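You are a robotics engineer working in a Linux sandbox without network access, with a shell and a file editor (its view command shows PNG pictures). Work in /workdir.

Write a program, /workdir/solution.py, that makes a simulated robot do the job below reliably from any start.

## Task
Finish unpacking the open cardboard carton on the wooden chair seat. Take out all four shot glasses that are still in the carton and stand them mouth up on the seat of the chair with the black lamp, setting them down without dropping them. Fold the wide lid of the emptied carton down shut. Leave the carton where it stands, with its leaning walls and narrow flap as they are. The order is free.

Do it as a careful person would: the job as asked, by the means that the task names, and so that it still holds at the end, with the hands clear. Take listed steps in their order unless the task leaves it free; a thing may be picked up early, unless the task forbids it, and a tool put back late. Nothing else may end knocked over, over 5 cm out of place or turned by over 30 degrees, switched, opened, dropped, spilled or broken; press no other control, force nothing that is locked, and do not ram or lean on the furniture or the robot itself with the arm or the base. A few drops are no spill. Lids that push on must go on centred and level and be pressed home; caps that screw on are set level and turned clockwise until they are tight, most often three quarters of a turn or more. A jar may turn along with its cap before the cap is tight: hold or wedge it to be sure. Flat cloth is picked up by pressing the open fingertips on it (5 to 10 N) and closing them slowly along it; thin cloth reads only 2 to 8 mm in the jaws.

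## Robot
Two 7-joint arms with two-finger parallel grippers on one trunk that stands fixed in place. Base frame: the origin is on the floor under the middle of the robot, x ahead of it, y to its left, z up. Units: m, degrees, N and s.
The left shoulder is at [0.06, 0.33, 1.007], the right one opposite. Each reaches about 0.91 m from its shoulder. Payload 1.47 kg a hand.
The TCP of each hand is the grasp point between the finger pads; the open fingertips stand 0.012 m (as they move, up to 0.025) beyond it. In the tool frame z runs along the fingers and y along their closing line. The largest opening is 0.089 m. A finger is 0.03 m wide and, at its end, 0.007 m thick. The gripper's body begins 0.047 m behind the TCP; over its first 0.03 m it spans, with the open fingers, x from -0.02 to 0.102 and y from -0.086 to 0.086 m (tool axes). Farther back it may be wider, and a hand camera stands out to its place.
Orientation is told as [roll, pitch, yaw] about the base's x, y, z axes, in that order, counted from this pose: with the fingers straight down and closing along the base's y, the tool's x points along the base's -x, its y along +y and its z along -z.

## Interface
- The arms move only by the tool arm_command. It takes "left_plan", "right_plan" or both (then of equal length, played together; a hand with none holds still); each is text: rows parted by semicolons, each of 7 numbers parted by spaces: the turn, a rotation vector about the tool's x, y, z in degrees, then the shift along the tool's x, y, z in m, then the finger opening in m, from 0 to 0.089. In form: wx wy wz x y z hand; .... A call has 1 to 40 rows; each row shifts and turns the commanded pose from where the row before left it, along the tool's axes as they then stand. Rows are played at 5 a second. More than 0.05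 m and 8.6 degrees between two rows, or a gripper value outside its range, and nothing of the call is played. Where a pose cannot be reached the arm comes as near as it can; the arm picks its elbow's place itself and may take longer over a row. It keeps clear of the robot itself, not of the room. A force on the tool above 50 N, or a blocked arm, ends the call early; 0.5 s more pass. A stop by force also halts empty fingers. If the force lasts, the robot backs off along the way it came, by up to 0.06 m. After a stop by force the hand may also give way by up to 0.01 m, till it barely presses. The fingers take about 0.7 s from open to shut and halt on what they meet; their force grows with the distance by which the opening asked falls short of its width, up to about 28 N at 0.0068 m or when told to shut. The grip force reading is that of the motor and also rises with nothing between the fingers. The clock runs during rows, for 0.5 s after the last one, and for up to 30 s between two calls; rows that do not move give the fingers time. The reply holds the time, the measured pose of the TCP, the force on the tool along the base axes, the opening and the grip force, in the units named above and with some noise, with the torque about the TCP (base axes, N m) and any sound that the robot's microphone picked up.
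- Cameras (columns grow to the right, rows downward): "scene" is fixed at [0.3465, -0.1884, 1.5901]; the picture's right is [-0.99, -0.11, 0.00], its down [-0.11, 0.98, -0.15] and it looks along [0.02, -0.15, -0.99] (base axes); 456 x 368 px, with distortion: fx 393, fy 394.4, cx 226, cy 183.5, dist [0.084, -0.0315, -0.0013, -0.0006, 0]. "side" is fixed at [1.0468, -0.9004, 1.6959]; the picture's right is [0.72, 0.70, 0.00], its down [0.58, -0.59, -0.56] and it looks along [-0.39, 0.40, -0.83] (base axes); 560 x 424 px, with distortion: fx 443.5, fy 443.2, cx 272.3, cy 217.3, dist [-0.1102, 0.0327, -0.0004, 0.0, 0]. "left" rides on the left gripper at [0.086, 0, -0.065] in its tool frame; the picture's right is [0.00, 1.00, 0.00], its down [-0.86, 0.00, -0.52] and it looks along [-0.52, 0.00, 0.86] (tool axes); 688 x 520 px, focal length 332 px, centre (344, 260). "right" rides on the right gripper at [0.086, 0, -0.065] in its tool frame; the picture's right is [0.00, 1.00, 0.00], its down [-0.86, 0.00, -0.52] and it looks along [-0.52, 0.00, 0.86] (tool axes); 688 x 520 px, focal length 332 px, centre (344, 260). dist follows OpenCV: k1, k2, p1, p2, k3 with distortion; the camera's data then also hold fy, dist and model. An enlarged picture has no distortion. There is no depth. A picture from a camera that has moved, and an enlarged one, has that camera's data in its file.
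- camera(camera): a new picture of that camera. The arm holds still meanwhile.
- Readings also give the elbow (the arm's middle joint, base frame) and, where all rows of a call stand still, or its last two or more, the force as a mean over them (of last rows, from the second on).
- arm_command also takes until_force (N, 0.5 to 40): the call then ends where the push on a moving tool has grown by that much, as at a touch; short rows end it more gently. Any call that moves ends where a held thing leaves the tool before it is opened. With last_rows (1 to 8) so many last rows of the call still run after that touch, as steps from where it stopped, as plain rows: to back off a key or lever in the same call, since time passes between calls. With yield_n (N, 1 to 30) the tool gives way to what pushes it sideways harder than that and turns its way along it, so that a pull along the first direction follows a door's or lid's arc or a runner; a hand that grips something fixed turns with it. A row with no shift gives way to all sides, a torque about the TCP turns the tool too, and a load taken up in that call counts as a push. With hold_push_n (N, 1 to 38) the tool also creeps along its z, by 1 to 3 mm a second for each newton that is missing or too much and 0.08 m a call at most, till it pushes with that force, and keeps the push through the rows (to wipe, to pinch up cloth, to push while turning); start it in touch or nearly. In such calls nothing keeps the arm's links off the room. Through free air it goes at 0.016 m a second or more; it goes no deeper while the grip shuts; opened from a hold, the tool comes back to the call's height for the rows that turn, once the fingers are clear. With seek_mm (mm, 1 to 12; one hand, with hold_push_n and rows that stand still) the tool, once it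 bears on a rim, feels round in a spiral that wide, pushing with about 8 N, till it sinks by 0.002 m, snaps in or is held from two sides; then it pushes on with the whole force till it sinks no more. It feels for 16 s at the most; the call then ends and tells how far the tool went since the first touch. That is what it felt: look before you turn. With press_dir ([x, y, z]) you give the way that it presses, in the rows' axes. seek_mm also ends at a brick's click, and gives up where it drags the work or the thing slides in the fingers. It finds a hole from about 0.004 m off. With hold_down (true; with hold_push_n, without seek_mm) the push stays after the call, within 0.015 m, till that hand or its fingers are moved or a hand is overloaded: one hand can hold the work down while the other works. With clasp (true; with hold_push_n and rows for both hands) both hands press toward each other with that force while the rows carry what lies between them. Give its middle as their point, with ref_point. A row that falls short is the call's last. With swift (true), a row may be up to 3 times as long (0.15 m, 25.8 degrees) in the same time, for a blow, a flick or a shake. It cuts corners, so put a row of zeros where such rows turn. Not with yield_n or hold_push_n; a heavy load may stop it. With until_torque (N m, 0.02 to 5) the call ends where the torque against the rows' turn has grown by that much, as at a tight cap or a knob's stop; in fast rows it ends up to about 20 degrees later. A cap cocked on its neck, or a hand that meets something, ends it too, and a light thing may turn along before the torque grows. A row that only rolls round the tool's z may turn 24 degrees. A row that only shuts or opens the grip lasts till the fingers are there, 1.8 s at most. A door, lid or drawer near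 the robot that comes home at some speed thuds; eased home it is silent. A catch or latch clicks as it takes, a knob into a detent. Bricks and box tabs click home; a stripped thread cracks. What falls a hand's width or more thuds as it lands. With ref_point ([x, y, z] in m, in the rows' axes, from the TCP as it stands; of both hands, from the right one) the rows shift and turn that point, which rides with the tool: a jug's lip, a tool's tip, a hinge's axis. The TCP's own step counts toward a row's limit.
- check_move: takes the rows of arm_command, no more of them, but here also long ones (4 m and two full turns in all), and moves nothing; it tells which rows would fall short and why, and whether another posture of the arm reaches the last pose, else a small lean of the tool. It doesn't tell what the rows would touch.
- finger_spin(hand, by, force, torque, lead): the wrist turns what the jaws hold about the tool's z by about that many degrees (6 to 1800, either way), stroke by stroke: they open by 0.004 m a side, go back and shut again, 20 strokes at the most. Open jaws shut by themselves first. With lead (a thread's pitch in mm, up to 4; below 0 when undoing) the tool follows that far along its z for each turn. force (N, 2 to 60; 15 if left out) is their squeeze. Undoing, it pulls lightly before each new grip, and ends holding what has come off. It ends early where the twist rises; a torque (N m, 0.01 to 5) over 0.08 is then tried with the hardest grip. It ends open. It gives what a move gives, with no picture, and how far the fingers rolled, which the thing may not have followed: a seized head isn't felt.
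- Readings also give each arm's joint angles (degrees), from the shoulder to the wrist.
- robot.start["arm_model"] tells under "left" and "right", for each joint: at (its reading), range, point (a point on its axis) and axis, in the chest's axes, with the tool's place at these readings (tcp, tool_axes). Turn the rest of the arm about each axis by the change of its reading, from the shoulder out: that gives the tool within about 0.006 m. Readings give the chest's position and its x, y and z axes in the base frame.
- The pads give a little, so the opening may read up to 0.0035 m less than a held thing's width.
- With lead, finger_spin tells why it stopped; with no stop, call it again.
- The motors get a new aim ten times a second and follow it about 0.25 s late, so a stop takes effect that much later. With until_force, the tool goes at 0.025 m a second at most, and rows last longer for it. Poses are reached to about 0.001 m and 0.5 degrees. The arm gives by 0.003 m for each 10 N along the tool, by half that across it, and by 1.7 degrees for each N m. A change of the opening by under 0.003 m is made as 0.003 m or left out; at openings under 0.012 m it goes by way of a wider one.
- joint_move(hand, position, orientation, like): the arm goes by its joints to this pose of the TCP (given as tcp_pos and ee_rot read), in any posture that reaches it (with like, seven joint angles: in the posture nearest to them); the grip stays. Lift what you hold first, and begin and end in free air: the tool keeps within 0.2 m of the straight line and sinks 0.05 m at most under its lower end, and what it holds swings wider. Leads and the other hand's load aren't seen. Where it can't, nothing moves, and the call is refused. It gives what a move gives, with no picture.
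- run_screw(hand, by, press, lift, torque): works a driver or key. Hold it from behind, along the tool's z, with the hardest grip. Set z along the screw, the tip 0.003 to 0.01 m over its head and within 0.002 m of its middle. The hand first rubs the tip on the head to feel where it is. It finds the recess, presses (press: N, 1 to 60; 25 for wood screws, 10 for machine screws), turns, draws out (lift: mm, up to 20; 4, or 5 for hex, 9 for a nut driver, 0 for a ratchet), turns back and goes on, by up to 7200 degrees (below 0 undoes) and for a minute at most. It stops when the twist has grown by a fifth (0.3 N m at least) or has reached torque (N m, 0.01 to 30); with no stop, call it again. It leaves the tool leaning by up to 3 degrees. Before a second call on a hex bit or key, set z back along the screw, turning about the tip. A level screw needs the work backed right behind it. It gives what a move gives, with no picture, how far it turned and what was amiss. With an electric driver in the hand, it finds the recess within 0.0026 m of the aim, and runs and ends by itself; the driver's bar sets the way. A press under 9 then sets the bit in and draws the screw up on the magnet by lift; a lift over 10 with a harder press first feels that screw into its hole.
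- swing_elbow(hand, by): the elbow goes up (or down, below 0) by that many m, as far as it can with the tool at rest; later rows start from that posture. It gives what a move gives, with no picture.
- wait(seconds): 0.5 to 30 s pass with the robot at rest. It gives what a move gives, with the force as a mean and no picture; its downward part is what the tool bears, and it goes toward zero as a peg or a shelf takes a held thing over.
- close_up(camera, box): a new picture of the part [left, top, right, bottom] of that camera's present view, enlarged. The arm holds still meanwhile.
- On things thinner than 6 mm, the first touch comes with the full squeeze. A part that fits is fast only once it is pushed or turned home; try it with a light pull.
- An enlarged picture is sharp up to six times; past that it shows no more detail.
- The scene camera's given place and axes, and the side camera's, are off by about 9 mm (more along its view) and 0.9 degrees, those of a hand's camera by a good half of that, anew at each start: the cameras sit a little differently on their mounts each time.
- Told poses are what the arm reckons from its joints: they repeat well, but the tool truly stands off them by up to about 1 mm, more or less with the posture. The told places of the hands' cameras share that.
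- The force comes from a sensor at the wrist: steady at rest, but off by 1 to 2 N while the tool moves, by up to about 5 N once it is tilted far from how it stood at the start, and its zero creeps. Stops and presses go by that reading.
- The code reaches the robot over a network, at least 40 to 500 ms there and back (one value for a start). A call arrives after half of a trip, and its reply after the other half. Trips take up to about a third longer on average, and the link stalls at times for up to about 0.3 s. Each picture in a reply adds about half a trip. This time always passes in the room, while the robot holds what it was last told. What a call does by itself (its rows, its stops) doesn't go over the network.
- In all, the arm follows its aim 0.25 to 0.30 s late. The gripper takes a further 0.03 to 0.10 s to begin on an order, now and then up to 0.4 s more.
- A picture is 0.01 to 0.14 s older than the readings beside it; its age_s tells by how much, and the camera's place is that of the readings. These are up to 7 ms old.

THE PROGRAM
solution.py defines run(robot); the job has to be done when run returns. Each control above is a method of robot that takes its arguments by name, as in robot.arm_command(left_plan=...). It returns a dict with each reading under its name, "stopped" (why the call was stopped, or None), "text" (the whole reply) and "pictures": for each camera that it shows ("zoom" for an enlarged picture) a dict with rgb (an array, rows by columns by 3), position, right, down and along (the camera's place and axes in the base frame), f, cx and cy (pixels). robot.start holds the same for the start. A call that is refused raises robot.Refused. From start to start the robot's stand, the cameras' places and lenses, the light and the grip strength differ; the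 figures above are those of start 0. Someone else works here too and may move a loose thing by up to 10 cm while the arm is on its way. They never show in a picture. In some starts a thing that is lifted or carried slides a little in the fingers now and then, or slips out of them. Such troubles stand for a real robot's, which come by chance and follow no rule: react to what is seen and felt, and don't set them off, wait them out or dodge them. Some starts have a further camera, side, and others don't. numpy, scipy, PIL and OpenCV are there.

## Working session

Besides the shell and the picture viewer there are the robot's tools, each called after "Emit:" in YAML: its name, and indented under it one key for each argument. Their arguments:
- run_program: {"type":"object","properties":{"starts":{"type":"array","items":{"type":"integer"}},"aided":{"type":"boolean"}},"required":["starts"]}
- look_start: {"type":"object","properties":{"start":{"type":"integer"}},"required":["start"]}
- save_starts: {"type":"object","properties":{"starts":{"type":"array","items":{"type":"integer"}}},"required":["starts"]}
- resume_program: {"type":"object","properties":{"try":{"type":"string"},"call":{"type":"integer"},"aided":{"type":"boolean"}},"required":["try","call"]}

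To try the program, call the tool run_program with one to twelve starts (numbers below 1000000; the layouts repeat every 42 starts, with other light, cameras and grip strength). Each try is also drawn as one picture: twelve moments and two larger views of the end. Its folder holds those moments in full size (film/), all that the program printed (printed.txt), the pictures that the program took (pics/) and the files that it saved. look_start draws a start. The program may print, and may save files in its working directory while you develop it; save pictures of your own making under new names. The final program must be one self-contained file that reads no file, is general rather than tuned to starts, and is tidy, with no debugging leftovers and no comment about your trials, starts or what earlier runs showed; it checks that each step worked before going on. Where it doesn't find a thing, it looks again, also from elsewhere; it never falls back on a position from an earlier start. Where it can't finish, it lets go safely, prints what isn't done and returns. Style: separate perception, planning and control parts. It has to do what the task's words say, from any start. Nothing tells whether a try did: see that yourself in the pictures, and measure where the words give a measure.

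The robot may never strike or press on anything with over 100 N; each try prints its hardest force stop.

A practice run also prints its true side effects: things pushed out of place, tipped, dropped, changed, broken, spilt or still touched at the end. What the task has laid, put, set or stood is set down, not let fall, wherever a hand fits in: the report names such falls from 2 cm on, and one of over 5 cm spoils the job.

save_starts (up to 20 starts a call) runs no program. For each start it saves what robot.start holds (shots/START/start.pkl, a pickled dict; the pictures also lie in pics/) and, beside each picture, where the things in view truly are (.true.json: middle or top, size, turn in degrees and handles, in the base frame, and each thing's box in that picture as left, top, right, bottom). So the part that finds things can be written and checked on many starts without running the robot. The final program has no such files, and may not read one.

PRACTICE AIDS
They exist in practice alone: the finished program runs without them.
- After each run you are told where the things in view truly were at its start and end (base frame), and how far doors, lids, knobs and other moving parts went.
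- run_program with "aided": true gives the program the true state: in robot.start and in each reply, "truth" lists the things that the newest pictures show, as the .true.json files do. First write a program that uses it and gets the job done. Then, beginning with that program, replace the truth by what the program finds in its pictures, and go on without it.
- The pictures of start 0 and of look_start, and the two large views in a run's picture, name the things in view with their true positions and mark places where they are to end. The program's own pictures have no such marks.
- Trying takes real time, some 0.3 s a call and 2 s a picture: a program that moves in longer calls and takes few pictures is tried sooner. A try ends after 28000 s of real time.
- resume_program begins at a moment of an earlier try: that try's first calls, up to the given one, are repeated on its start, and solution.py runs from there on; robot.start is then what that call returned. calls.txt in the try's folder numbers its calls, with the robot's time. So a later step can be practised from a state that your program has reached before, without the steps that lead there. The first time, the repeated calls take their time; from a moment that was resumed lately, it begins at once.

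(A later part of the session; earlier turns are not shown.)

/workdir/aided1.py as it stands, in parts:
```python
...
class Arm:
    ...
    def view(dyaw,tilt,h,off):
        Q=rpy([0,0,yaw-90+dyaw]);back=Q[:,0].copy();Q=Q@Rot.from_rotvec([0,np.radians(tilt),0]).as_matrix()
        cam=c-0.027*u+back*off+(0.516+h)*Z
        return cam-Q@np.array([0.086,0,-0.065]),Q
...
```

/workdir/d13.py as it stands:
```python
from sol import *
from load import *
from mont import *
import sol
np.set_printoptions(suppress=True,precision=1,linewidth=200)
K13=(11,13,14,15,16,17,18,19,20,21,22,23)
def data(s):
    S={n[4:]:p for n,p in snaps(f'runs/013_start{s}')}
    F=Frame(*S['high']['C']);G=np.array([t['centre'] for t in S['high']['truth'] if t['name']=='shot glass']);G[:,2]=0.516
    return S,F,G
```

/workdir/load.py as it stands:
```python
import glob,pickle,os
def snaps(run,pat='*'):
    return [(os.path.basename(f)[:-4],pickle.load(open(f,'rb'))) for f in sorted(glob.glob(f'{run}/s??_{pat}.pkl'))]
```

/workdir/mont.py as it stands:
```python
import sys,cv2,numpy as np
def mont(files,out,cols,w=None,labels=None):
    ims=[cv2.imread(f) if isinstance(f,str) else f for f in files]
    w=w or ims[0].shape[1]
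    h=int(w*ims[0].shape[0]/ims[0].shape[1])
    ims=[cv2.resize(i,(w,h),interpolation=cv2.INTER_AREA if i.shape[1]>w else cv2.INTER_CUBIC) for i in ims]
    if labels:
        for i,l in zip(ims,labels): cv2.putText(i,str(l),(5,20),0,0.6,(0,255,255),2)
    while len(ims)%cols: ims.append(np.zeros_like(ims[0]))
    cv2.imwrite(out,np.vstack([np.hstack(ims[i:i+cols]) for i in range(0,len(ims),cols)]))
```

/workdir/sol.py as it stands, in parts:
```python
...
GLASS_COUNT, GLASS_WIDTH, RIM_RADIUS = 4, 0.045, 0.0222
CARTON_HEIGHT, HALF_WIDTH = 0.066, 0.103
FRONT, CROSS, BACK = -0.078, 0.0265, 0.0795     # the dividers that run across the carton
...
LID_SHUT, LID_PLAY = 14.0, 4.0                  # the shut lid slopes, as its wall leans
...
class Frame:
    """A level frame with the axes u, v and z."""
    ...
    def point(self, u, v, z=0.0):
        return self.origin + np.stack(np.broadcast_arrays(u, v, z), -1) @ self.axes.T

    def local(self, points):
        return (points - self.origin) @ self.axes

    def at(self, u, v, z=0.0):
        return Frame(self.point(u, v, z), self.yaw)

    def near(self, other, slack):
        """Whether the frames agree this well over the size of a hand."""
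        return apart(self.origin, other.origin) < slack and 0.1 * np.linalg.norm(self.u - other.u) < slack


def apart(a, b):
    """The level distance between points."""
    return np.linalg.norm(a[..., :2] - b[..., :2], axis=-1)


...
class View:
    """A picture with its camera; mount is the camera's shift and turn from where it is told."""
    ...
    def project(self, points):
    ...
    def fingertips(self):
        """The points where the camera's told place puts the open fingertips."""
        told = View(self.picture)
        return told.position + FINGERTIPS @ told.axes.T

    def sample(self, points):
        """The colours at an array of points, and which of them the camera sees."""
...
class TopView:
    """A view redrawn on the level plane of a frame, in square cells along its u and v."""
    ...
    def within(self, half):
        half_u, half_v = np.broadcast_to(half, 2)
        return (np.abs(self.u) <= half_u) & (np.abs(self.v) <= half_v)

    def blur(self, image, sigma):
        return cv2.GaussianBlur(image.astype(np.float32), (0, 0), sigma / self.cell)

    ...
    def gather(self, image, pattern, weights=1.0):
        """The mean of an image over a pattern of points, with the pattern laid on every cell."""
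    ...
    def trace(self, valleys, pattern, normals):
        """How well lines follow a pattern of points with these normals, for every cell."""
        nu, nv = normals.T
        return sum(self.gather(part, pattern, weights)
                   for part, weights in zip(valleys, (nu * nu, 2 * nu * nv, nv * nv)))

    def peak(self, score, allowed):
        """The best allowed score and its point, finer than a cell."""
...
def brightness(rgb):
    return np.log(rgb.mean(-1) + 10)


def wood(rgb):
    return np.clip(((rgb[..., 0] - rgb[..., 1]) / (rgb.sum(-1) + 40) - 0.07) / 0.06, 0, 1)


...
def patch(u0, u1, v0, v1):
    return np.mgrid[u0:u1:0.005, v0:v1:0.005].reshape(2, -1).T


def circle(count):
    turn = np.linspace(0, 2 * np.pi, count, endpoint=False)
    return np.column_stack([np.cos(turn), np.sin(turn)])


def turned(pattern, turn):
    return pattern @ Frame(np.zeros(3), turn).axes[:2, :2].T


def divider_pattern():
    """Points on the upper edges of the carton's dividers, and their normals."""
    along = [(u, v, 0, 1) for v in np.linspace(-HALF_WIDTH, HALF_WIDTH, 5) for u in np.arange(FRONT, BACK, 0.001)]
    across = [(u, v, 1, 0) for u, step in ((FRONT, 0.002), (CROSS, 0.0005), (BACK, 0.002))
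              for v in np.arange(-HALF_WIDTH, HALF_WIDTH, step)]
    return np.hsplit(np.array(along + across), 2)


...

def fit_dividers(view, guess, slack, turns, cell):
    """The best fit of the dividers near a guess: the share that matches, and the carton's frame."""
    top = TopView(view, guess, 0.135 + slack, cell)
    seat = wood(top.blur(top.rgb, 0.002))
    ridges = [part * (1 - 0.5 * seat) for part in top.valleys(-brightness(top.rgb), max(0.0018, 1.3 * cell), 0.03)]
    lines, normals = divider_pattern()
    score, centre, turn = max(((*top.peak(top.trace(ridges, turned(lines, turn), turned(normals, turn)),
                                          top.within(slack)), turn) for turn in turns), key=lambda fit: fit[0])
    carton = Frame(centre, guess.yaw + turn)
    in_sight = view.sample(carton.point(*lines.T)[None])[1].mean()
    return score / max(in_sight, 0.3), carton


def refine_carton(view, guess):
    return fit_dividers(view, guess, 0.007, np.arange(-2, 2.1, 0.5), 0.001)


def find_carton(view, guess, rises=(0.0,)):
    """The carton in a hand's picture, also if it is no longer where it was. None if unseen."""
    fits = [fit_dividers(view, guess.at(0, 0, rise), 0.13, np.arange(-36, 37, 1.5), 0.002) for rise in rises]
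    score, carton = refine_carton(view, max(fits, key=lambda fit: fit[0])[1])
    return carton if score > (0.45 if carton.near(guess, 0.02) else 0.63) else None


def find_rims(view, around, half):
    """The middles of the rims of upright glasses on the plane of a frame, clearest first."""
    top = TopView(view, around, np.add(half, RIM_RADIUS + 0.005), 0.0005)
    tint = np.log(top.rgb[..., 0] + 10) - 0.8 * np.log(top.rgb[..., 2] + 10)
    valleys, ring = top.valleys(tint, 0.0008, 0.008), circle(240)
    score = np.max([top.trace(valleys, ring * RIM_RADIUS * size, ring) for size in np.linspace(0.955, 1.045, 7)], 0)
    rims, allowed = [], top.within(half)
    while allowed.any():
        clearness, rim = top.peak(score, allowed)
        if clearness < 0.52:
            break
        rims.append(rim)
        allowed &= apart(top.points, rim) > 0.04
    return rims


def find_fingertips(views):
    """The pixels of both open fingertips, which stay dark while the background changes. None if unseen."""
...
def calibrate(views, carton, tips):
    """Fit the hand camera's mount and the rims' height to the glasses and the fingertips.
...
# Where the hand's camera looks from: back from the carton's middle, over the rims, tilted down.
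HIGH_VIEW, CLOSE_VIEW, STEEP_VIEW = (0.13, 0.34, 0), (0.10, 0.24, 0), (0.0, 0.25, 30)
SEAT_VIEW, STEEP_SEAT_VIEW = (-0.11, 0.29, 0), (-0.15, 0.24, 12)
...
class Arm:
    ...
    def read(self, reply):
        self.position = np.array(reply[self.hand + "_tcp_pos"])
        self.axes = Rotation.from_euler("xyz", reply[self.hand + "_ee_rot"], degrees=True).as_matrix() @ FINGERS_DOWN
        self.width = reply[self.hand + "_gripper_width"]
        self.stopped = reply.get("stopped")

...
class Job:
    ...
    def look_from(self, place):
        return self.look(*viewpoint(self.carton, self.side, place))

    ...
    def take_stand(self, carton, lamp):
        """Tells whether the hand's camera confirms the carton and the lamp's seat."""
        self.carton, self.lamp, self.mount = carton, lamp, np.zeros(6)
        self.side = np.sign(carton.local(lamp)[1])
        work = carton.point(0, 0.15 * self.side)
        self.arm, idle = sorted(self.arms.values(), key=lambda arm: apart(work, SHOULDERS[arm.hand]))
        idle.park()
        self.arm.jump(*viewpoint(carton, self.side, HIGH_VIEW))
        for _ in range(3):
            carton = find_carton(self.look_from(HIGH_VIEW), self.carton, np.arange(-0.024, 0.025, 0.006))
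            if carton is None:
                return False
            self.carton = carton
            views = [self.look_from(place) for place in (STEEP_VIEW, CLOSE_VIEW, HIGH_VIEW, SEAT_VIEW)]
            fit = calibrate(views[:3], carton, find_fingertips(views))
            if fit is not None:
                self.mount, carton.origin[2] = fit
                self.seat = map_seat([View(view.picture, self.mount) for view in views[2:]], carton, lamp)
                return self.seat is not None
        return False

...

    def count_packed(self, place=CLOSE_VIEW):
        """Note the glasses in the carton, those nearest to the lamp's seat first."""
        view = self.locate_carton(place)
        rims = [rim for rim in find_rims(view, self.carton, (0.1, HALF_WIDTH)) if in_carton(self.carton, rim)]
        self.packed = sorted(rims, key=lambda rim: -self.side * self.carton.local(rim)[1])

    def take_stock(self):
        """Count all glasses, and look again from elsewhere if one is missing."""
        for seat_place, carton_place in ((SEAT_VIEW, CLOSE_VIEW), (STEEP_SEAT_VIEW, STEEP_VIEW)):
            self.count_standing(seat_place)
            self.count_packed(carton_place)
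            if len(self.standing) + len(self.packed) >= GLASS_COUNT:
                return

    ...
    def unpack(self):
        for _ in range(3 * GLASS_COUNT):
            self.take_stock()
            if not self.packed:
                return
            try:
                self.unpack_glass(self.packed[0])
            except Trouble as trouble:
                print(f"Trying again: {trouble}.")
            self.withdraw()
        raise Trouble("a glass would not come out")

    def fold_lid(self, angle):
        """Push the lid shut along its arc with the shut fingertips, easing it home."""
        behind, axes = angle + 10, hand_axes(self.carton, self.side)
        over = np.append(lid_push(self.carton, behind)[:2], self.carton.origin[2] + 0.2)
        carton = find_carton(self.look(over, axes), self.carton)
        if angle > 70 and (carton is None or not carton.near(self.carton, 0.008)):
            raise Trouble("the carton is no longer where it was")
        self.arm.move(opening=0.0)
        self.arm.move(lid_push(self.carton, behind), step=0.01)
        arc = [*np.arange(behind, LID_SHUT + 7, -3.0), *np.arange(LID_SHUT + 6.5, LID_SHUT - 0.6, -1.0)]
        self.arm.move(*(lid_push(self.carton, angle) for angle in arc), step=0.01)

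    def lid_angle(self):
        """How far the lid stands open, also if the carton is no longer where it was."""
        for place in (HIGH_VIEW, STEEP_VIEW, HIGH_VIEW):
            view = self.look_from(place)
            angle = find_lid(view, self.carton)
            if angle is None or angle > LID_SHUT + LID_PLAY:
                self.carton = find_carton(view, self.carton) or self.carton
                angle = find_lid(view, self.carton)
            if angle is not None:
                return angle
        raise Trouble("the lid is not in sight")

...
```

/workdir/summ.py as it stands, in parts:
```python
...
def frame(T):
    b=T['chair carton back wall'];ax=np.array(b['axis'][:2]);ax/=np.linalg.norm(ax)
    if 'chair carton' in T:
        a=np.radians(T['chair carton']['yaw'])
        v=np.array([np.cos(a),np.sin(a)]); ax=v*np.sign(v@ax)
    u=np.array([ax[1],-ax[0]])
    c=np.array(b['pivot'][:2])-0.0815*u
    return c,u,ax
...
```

```bash
cd /workdir && cat > t25.py <<'E'
from d13 import *
O=pickle.load(open('obs13.pkl','rb'))
D={s:data(s) for s in K13}
def cal(s,names,tw=2,usetips=True,zprior=None):
    S,F,G=D[s];_,tips,obs=O[s]
    sight=[(S[n],i,px) for n in names for i,px,e in obs[n] if e<0.02]
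    def mis(x):
        m,h,P=x[:6],x[6],x[7:].reshape(-1,2)
        E=[np.array(View(p,m).project(np.append(P[i],h)))-px for p,i,px in sight]
        if usetips:E+=list(tw*(np.transpose(View(S['high'],m).project(View(S['high']).fingertips()))-tips))
        return np.concatenate(E+[m[:3]/(.003,.003,.006),m[3:]/.007]+([[(h-.516)/zprior]] if zprior else []))
    f=least_squares(mis,np.r_[np.zeros(6),.516,G[:,:2].ravel()],x_scale=.001,loss='soft_l1')
    m,h=f.x[:6],f.x[6]
    # near-view error
    err=[]
    for n in ('near','near4'):
        v=View(S[n],m)
        for i,px,e in obs[n]:
            if abs(F.local(G[i])[1]-(-0.026 if n=='near' else 0.078))>0.02: continue
            d=v.axes@[(px[0]+.5-344)/331.8,(px[1]+.5-260)/331.8,1];q=v.position+d*(h-v.position[2])/d[2]
            err.append((F.local(q)-F.local(G[i]))[:2]*1000)
    return (h-.516)*1000,np.mean(err,0),np.sqrt(np.mean(f.fun[:-6]**2)),m,f
if __name__=='__main__':
  for names,kw in ((('high','steep','close'),{}),(('high','steep','close','front'),{}),(('high','steep','front','back'),{}),(('high','close','far','behind'),{}),(('high','far','front','near4'),{}),(('high','steep','close','front','back','far','behind'),{}),(('high','steep','close','front','back','far','behind','near','near4'),{}),(('high','steep','close','front','back','far','behind','near','near4'),dict(usetips=False))):
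    R=[cal(s,names,**kw) for s in K13]
    z=np.array([r[0] for r in R]);e=np.array([r[1] for r in R])
    print(names,kw,'\n  z',z,round(z.mean(),1),round(z.std(),2),'\n  u',e[:,0],'\n  v',e[:,1],'rms px',np.round(np.mean([r[2] for r in R]),2),flush=True)
E
python t25.py
```

```text
('high', 'steep', 'close') {} 
  z [ 0.1 -0.2 -0.3 -2.1  0.4 -0.1  0.8  0.7 -3.   0.3 -1.6  1.8] -0.3 1.28 
  u [ 0.2 -0.3 -0.3 -1.  -0.5  0.3 -0.9 -0.3 -1.3 -0.2 -1.5  0.5] 
  v [-1.  -1.9 -0.8  0.1 -0.7  1.   0.5 -0.6 -2.  -1.4 -1.6  1.3] rms px 0.4
('high', 'steep', 'close', 'front') {} 
  z [ 1.2  0.9 -0.1 -0.2  0.6  1.5  0.9  0.9 -1.3  0.5 -0.4  2. ] 0.5 0.88 
  u [ 0.4 -0.1 -0.2 -0.6 -0.4  0.5 -0.8 -0.3 -1.  -0.1 -1.3  0.6] 
  v [-0.5 -1.4 -0.7  1.2 -0.6  1.6  0.5 -0.4 -1.4 -1.4 -1.   1.5] rms px 0.42
('high', 'steep', 'front', 'back') {} 
  z [ 0.8  0.9 -0.2 -0.7  0.1  1.   0.6  0.4  0.4  0.2 -0.2  0.9] 0.3 0.49 
  u [ 0.3 -0.2 -0.2 -0.7 -0.5  0.4 -0.8 -0.4 -0.8 -0.2 -1.4  0.3] 
  v [-0.7 -1.4 -0.7  0.9 -0.7  1.4  0.3 -0.7 -0.4 -1.6 -0.9  0.9] rms px 0.41
('high', 'close', 'far', 'behind') {} 
  z [-0.4  0.6 -0.7 -0.1 -0.   0.4 -0.1  0.  -1.2 -0.3 -0.6 -0.1] -0.2 0.46 
  u [ 0.1 -0.1 -0.3 -0.5 -0.6  0.3 -1.  -0.5 -1.1 -0.4 -1.3  0.1] 
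  v [-1.1 -1.4 -0.7  1.4 -0.7  1.2 -0.1 -0.8 -1.2 -1.8 -1.   0.4] rms px 0.4
('high', 'far', 'front', 'near4') {} 
  z [ 0.5  0.9  0.  -0.8  0.2  0.7  0.6  0.7  0.2  0.4 -0.2  0.2] 0.3 0.44 
  u [ 0.2 -0.3 -0.3 -0.9 -0.6  0.2 -1.  -0.5 -0.9 -0.2 -1.3  0. ] 
  v [-0.7 -1.3 -0.2  1.  -0.7  1.3  0.3 -0.5 -0.5 -1.3 -0.7  0.7] rms px 0.47
('high', 'steep', 'close', 'front', 'back', 'far', 'behind') {} 
  z [ 0.1  0.6 -0.3 -0.3  0.1  0.6  0.3  0.2 -0.7  0.1 -0.5  0.5] 0.1 0.43 
  u [ 0.1 -0.2 -0.3 -0.7 -0.6  0.3 -1.  -0.5 -0.9 -0.3 -1.3  0.1] 
  v [-0.9 -1.4 -0.5  1.2 -0.6  1.3  0.2 -0.7 -1.1 -1.6 -1.   0.9] rms px 0.47
('high', 'steep', 'close', 'front', 'back', 'far', 'behind', 'near', 'near4') {} 
  z [ 0.4  0.7 -0.1 -0.7  0.2  0.6  0.6  0.6  0.   0.5 -0.3  0.3] 0.2 0.41 
  u [ 0.1 -0.4 -0.4 -0.9 -0.6  0.1 -0.9 -0.7 -0.8 -0.2 -1.3 -0. ] 
  v [-0.7 -1.3 -0.3  0.8 -0.7  1.2  0.4 -0.5 -0.7 -1.4 -0.9  0.8] rms px 0.51
('high', 'steep', 'close', 'front', 'back', 'far', 'behind', 'near', 'near4') {'usetips': False} 
  z [ 0.1  0.  -0.2 -0.  -0.1  0.7  0.3  0.6 -0.5  0.3 -0.7  0.4] 0.1 0.39 
  u [-3.6 -0.1 -2.8 -2.2  4.   3.6  5.5 -2.5  4.9  0.9  1.6 -6.8] 
  v [ 0.7 -0.3  0.3 -0.2  0.6  0.   1.2  0.8  0.8 -0.7  0.6  0.4] rms px 0.51
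```

```bash
cd /workdir && cat > t26.py <<'E'
from t25 import *
M={s:cal(s,('high','steep','close','front','back','far','behind','near','near4'))[3] for s in K13}
pickle.dump(M,open('mount13.pkl','wb'))
np.set_printoptions(precision=2)
def rimscores(view, around, half):
    top = TopView(view, around, np.add(half, RIM_RADIUS + 0.005), 0.0005)
    tint = np.log(top.rgb[..., 0] + 10) - 0.8 * np.log(top.rgb[..., 2] + 10)
    valleys, ring = top.valleys(tint, 0.0008, 0.008), circle(240)
    score = np.max([top.trace(valleys, ring * RIM_RADIUS * size, ring) for size in np.linspace(0.955, 1.045, 7)], 0)
    return top,score
for s in K13:
    S,F,G=D[s];o=[]
    G=G[np.argsort(F.local(G)[:,1])]
    for n in ('high','close','steep','far','behind'):
        top,sc=rimscores(View(S[n],M[s]),F,(0.1,0.103))
        tr=[top.peak(sc,apart(top.points,g)<0.004)[0] for g in G]
        al=top.within((0.1,0.103))
        for g in G: al&=apart(top.points,g)>0.035
        o.append(f"{n} {np.array(tr)} {top.peak(sc,al)[0]:.2f}")
    print(s,*o,flush=True)
E
python t26.py
```

```text
11 high [0.84 0.82 0.66 0.67] 0.38 close [0.72 0.87 0.74 0.95] 0.41 steep [0.64 0.8  0.97 0.97] 0.38 far [0.96 0.97 0.96 0.71] 0.40 behind [0.76 0.83 0.67 0.94] 0.35
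13 high [0.82 0.76 0.68 0.71] 0.40 close [0.71 0.84 0.8  0.96] 0.44 steep [0.61 0.93 0.97 0.96] 0.34 far [0.97 0.97 0.95 0.79] 0.39 behind [0.67 0.76 0.77 0.97] 0.35
14 high [0.64 0.78 0.44 0.62] 0.41 close [0.62 0.84 0.63 0.88] 0.44 steep [0.61 0.91 0.97 0.96] 0.35 far [0.98 0.97 0.95 0.98] 0.48 behind [0.62 0.8  0.68 0.96] 0.37
15 high [0.82 0.91 0.64 0.8 ] 0.38 close [0.76 0.96 0.89 0.97] 0.40 steep [0.77 0.87 0.97 0.94] 0.37 far [0.97 0.96 0.96 0.63] 0.37 behind [0.8  0.95 0.79 0.97] 0.36
16 high [0.72 0.76 0.44 0.73] 0.45 close [0.66 0.85 0.76 0.96] 0.44 steep [0.63 0.94 0.94 0.93] 0.37 far [0.95 0.96 0.94 0.65] 0.45 behind [0.64 0.83 0.66 0.96] 0.38
17 high [0.74 0.72 0.67 0.6 ] 0.41 close [0.64 0.71 0.87 0.93] 0.40 steep [0.83 0.92 0.97 0.95] 0.37 far [0.98 0.96 0.96 0.95] 0.38 behind [0.75 0.85 0.77 0.97] 0.42
18 high [0.8  0.83 0.57 0.85] 0.43 close [0.7  0.92 0.84 0.97] 0.41 steep [0.77 0.96 0.96 0.89] 0.34 far [0.96 0.96 0.96 0.91] 0.40 behind [0.73 0.92 0.92 0.97] 0.35
19 high [0.73 0.83 0.54 0.8 ] 0.42 close [0.72 0.93 0.79 0.96] 0.46 steep [0.75 0.96 0.96 0.91] 0.37 far [0.96 0.97 0.95 0.71] 0.52 behind [0.7  0.88 0.87 0.96] 0.39
20 high [0.67 0.73 0.59 0.69] 0.42 close [0.56 0.79 0.71 0.95] 0.43 steep [0.68 0.97 0.97 0.95] 0.41 far [0.98 0.97 0.96 0.8 ] 0.46 behind [0.66 0.75 0.72 0.97] 0.42
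21 high [0.81 0.83 0.6  0.84] 0.40 close [0.77 0.89 0.83 0.94] 0.43 steep [0.81 0.95 0.97 0.94] 0.38 far [0.97 0.97 0.95 0.94] 0.41 behind [0.71 0.85 0.85 0.95] 0.39
22 high [0.73 0.78 0.87 0.92] 0.41 close [0.65 0.86 0.94 0.98] 0.37 steep [0.91 0.98 0.97 0.93] 0.35 far [0.97 0.95 0.96 0.65] 0.47 behind [0.65 0.88 0.95 0.97] 0.41
23 high [0.52 0.65 0.52 0.55] 0.43 close [0.58 0.79 0.69 0.76] 0.45 steep [0.67 0.79 0.98 0.95] 0.39 far [0.97 0.95 0.94 0.97] 0.44 behind [0.65 0.74 0.66 0.95] 0.41
```

```bash
cd /workdir && python - <<'E'
s=open('sol.py').read()
a=s.index('def fit_dividers(');b=s.index('def refine_carton(')
new='''def fit_dividers(view, guess, slack, turns, cell):
    """The best fit of the dividers near a guess: the share that matches, and the carton's frame."""
    top = TopView(view, guess, 0.135 + slack, cell)
    seat = wood(top.blur(top.rgb, 0.002)) * top.seen
    ridges = [part * (1 - 0.5 * seat) for part in top.valleys(-brightness(top.rgb), max(0.0018, 1.3 * cell), 0.03)]
    lines, normals = divider_pattern()
    inside = patch(FRONT + 0.005, BACK, 0.006 - HALF_WIDTH, HALF_WIDTH - 0.003)
    fits = []
    for turn in turns:
        score = top.trace(ridges, turned(lines, turn), turned(normals, turn)) - top.gather(seat, turned(inside, turn))
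        fits.append((*top.peak(score, top.within(slack)), turn))
    score, centre, turn = max(fits, key=lambda fit: fit[0])
    carton = Frame(centre, guess.yaw + turn)
    in_sight = view.sample(carton.point(*lines.T)[None])[1].mean()
    return score / max(in_sight, 0.3), carton


'''
s=s[:a]+new+s[b:]
open('sol.py','w').write(s)
E
cat > t27.py <<'E'
from d13 import *
M=pickle.load(open('mount13.pkl','rb'));rng=np.random.default_rng(1)
np.set_printoptions(precision=1)
for s in K13:
    S,F,G=data(s);o=[]
    for n in ('high','close','steep','far','near','near4'):
        v=View(S[n],M[s])
        if n.startswith('near'): sc,c=refine_carton(v,F);al=max(refine_carton(v,F.at(0,d))[0] for d in (-.0515,.0515))
        else:
            g=Frame(F.origin+[*rng.uniform(-.08,.08,2),0],F.yaw+rng.uniform(-25,25))
            sc,c=refine_carton(v,fit_dividers(v,g,0.13,np.arange(-36,37,1.5),0.002)[1])
            al=max(refine_carton(v,F.at(0,d))[0] for d in (-.0515,.0515))
        o.append(f"{n} {sc:.2f}/{al:.2f} {F.local(c.origin)[:2]*1000}")
    print(s,*o,flush=True)
E
python t27.py
```

```text
11 high 0.76/0.42 [1. 0.] close 0.63/0.59 [ 0.8 -0.7] steep 0.81/0.45 [ 0.5 -0.5] far 0.84/0.84 [ 0.2 -0.7] near 0.68/0.76 [ 0.3 -0.2] near4 0.64/0.29 [ 0.8 -0.4]
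13 high 0.65/0.30 [-1.  -0.7] close 0.77/0.64 [-0.7 -0.6] steep 0.82/0.45 [-0.9 -0.9] far 0.86/0.86 [-1.  -0.6] near 0.76/0.79 [-0.8 -0.7] near4 0.73/0.37 [-0.9 -0.8]
14 high 0.80/0.46 [0.5 0.1] close 0.73/0.63 [ 0.6 -0.1] steep 0.87/0.49 [ 0.5 -0.3] far 0.86/0.85 [ 0.2 -0.6] near 0.73/0.80 [0.4 0.1] near4 0.64/0.31 [0.6 0. ]
15 high 0.85/0.47 [-1.   0.2] close 0.76/0.70 [-1.3  0.2] steep 0.82/0.47 [-0.6 -0.4] far 0.86/0.85 [-0.9  0.4] near 0.75/0.83 [-0.8  0.4] near4 0.75/0.40 [-1.7  2.6]
16 high 0.78/0.46 [-0.7 -0. ] close 0.80/0.71 [-1.1  0.2] steep 0.87/0.48 [-1.3  0.1] far 0.88/0.88 [-1.4  0.1] near 0.80/0.85 [-0.9  0.3] near4 0.71/0.36 [-0.8  0.5]
17 high 0.69/0.39 [0.4 1.7] close 0.65/0.57 [0.4 1.3] steep 0.80/0.45 [0.4 1.4] far 0.83/0.83 [0.2 1.4] near 0.63/0.69 [0.3 1.3] near4 0.67/0.33 [0.2 1.5]
18 high 0.83/0.49 [-0.8  0.6] close 0.81/0.70 [-1.3  0.3] steep 0.87/0.49 [-0.8  0.9] far 0.86/0.86 [-1.6  0.4] near 0.76/0.86 [-0.8  0.2] near4 0.83/0.48 [-0.9  0.5]
19 high 0.78/0.44 [-1.1  0.1] close 0.80/0.70 [-0.7 -0.1] steep 0.86/0.49 [-0.8  0.2] far 0.88/0.87 [-1.1  0. ] near 0.82/0.84 [-1.   0.2] near4 0.74/0.35 [-0.9 -0. ]
20 high 0.76/0.48 [ 0.  -0.6] close 0.74/0.66 [-0.3  1. ] steep 0.84/0.48 [-0.6 -0.3] far 0.86/0.87 [-1.1 -0.5] near 0.73/0.78 [-0.3 -0.5] near4 0.74/0.38 [-0.6  0. ]
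21 high 0.65/0.37 [-0.2 -0.7] close 0.74/0.62 [-0.1 -1. ] steep 0.85/0.48 [-0.9 -0.7] far 0.87/0.86 [-1.4 -1.2] near 0.71/0.76 [-0.4 -1.2] near4 0.67/0.33 [ 0.2 -1.3]
22 high 0.77/0.44 [-0.9 -0.6] close 0.75/0.74 [-0.6 -0.4] steep 0.87/0.50 [-1.4 -0.8] far 0.89/0.88 [-1.4 -0.7] near 0.75/0.84 [-0.6 -0.5] near4 0.71/0.35 [-0.9 -0.1]
23 high 0.78/0.40 [-0.4  1.4] close 0.77/0.59 [-0.2  1.1] steep 0.84/0.47 [-0.3  1.6] far 0.84/0.80 [-0.6  0.4] near 0.75/0.82 [-0.4  1.3] near4 0.72/0.39 [-0.2  1.6]
```

```bash
cd /workdir && python - <<'E'
s=open('sol.py').read()
def rep(a,b):
    global s
    assert s.count(a)==1,(a,s.count(a))
    s=s.replace(a,b)
rep("HIGH_VIEW, CLOSE_VIEW, STEEP_VIEW = (0.13, 0.34, 0), (0.10, 0.24, 0), (0.0, 0.25, 30)",
    "HIGH_VIEW, OVER_VIEW = (0.13, 0.34, 0), (-0.03, 0.25, 30)\nNEAR_SIDE_VIEW, FAR_SIDE_VIEW = (0.08, 0.25, 30), (-0.09, 0.25, 30)")
rep("""            views = [self.look_from(place) for place in (STEEP_VIEW, CLOSE_VIEW, HIGH_VIEW, SEAT_VIEW)]
            fit = calibrate(views[:3], carton, find_fingertips(views))""","""            places = (HIGH_VIEW, NEAR_SIDE_VIEW, OVER_VIEW, FAR_SIDE_VIEW, SEAT_VIEW)
            views = [self.look_from(place) for place in places]
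            fit = calibrate(views[:4], carton, find_fingertips(views))""")
rep("for view in views[2:]], carton, lamp)","for view in views[::4]], carton, lamp)")
rep("def count_packed(self, place=CLOSE_VIEW):","def count_packed(self, place):")
rep("((SEAT_VIEW, CLOSE_VIEW), (STEEP_SEAT_VIEW, STEEP_VIEW))","((SEAT_VIEW, OVER_VIEW), (STEEP_SEAT_VIEW, NEAR_SIDE_VIEW))")
rep("for place in (HIGH_VIEW, STEEP_VIEW, HIGH_VIEW):","for place in (HIGH_VIEW, OVER_VIEW, HIGH_VIEW):")
rep("if clearness < 0.52:","if clearness < 0.56:")
rep("(0.45 if carton.near(guess, 0.02) else 0.63)","(0.45 if carton.near(guess, 0.02) else 0.6)")
rep("np.arange(LID_SHUT + 6.5, LID_SHUT - 0.6, -1.0)","np.arange(LID_SHUT + 7.2, LID_SHUT + 1, -1.0)")
rep("            if not self.packed:\n                return","            if not self.packed or len(self.standing) >= GLASS_COUNT:\n                return")
open('sol.py','w').write(s)
E
cat > t28.py <<'E'
from d13 import *
for s in K13:
    S,F,G=data(s)
    V=[View(S[n]) for n in ('high','behind','steep','far','seat')]
    C=find_carton(V[0],F,np.arange(-0.024,0.025,0.006))
    r=calibrate(V[:4],C,find_fingertips(V))
    print(s,r and (r[0]*1000,round(r[1]*1000,1)),flush=True)
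E
python t28.py; cat sol.py devtail.py > solution.py && python -c "import solution"; grep -n "count_standing" -A6 runs/012_start10/log.txt | grep "find_" | tail -4
```

```text
11 (array([ 3.2,  1.9,  5.7, -1.2,  0.8, -7.1]), np.float64(515.3))
13 (array([-0.8,  6.7, -1.5,  3.4, 10.4, -3.8]), np.float64(516.8))
14 (array([ 1.7,  0.4, -3.7, 10.1,  4.4,  2.7]), np.float64(514.7))
15 (array([ 0.2,  0.2, 15.5, -1.7,  6.7, -2.4]), np.float64(515.7))
16 (array([-4.6,  6.5,  8.7,  4.8,  1. , -7.6]), np.float64(515.6))
17 (array([-4.6, -7.2, -1.3, -5.3,  3.8,  5.5]), np.float64(516.2))
18 (array([-6.6, -1. ,  2.5,  0.3,  0.7,  3.9]), np.float64(515.9))
19 (array([1. , 2.1, 7.4, 3.3, 7.3, 1.3]), np.float64(515.8))
20 (array([-5.2, -0.5,  4.9,  3.8,  4.9, -0.3]), np.float64(515.3))
21 (array([-1.1, -0.3, -3.4, -3.1,  1.7, -0.9]), np.float64(515.7))
22 (array([-2.8,  4.1,  7.9,  2.6,  6.8, -1.9]), np.float64(515.6))
23 (array([ 6.2, -1.9, -5.9,  6.2,  2.1, -9. ]), np.float64(514.9))
159-     find_lamp [ 0.9383 -0.0829  0.4634]
160-     find_rims [[ 0.612  -0.1671  0.5124], [ 0.7109 -0.2555  0.5124], [ 0.658  -0.2073  0.5124]]
202-     find_lamp [ 0.9395 -0.0822  0.4634]
203-     find_rims [[ 0.6121 -0.1668  0.5124], [ 0.6581 -0.207   0.5124], [ 0.5702 -0.1243  0.5124], [ 0.7111 -0.2554  0.5124]]
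```

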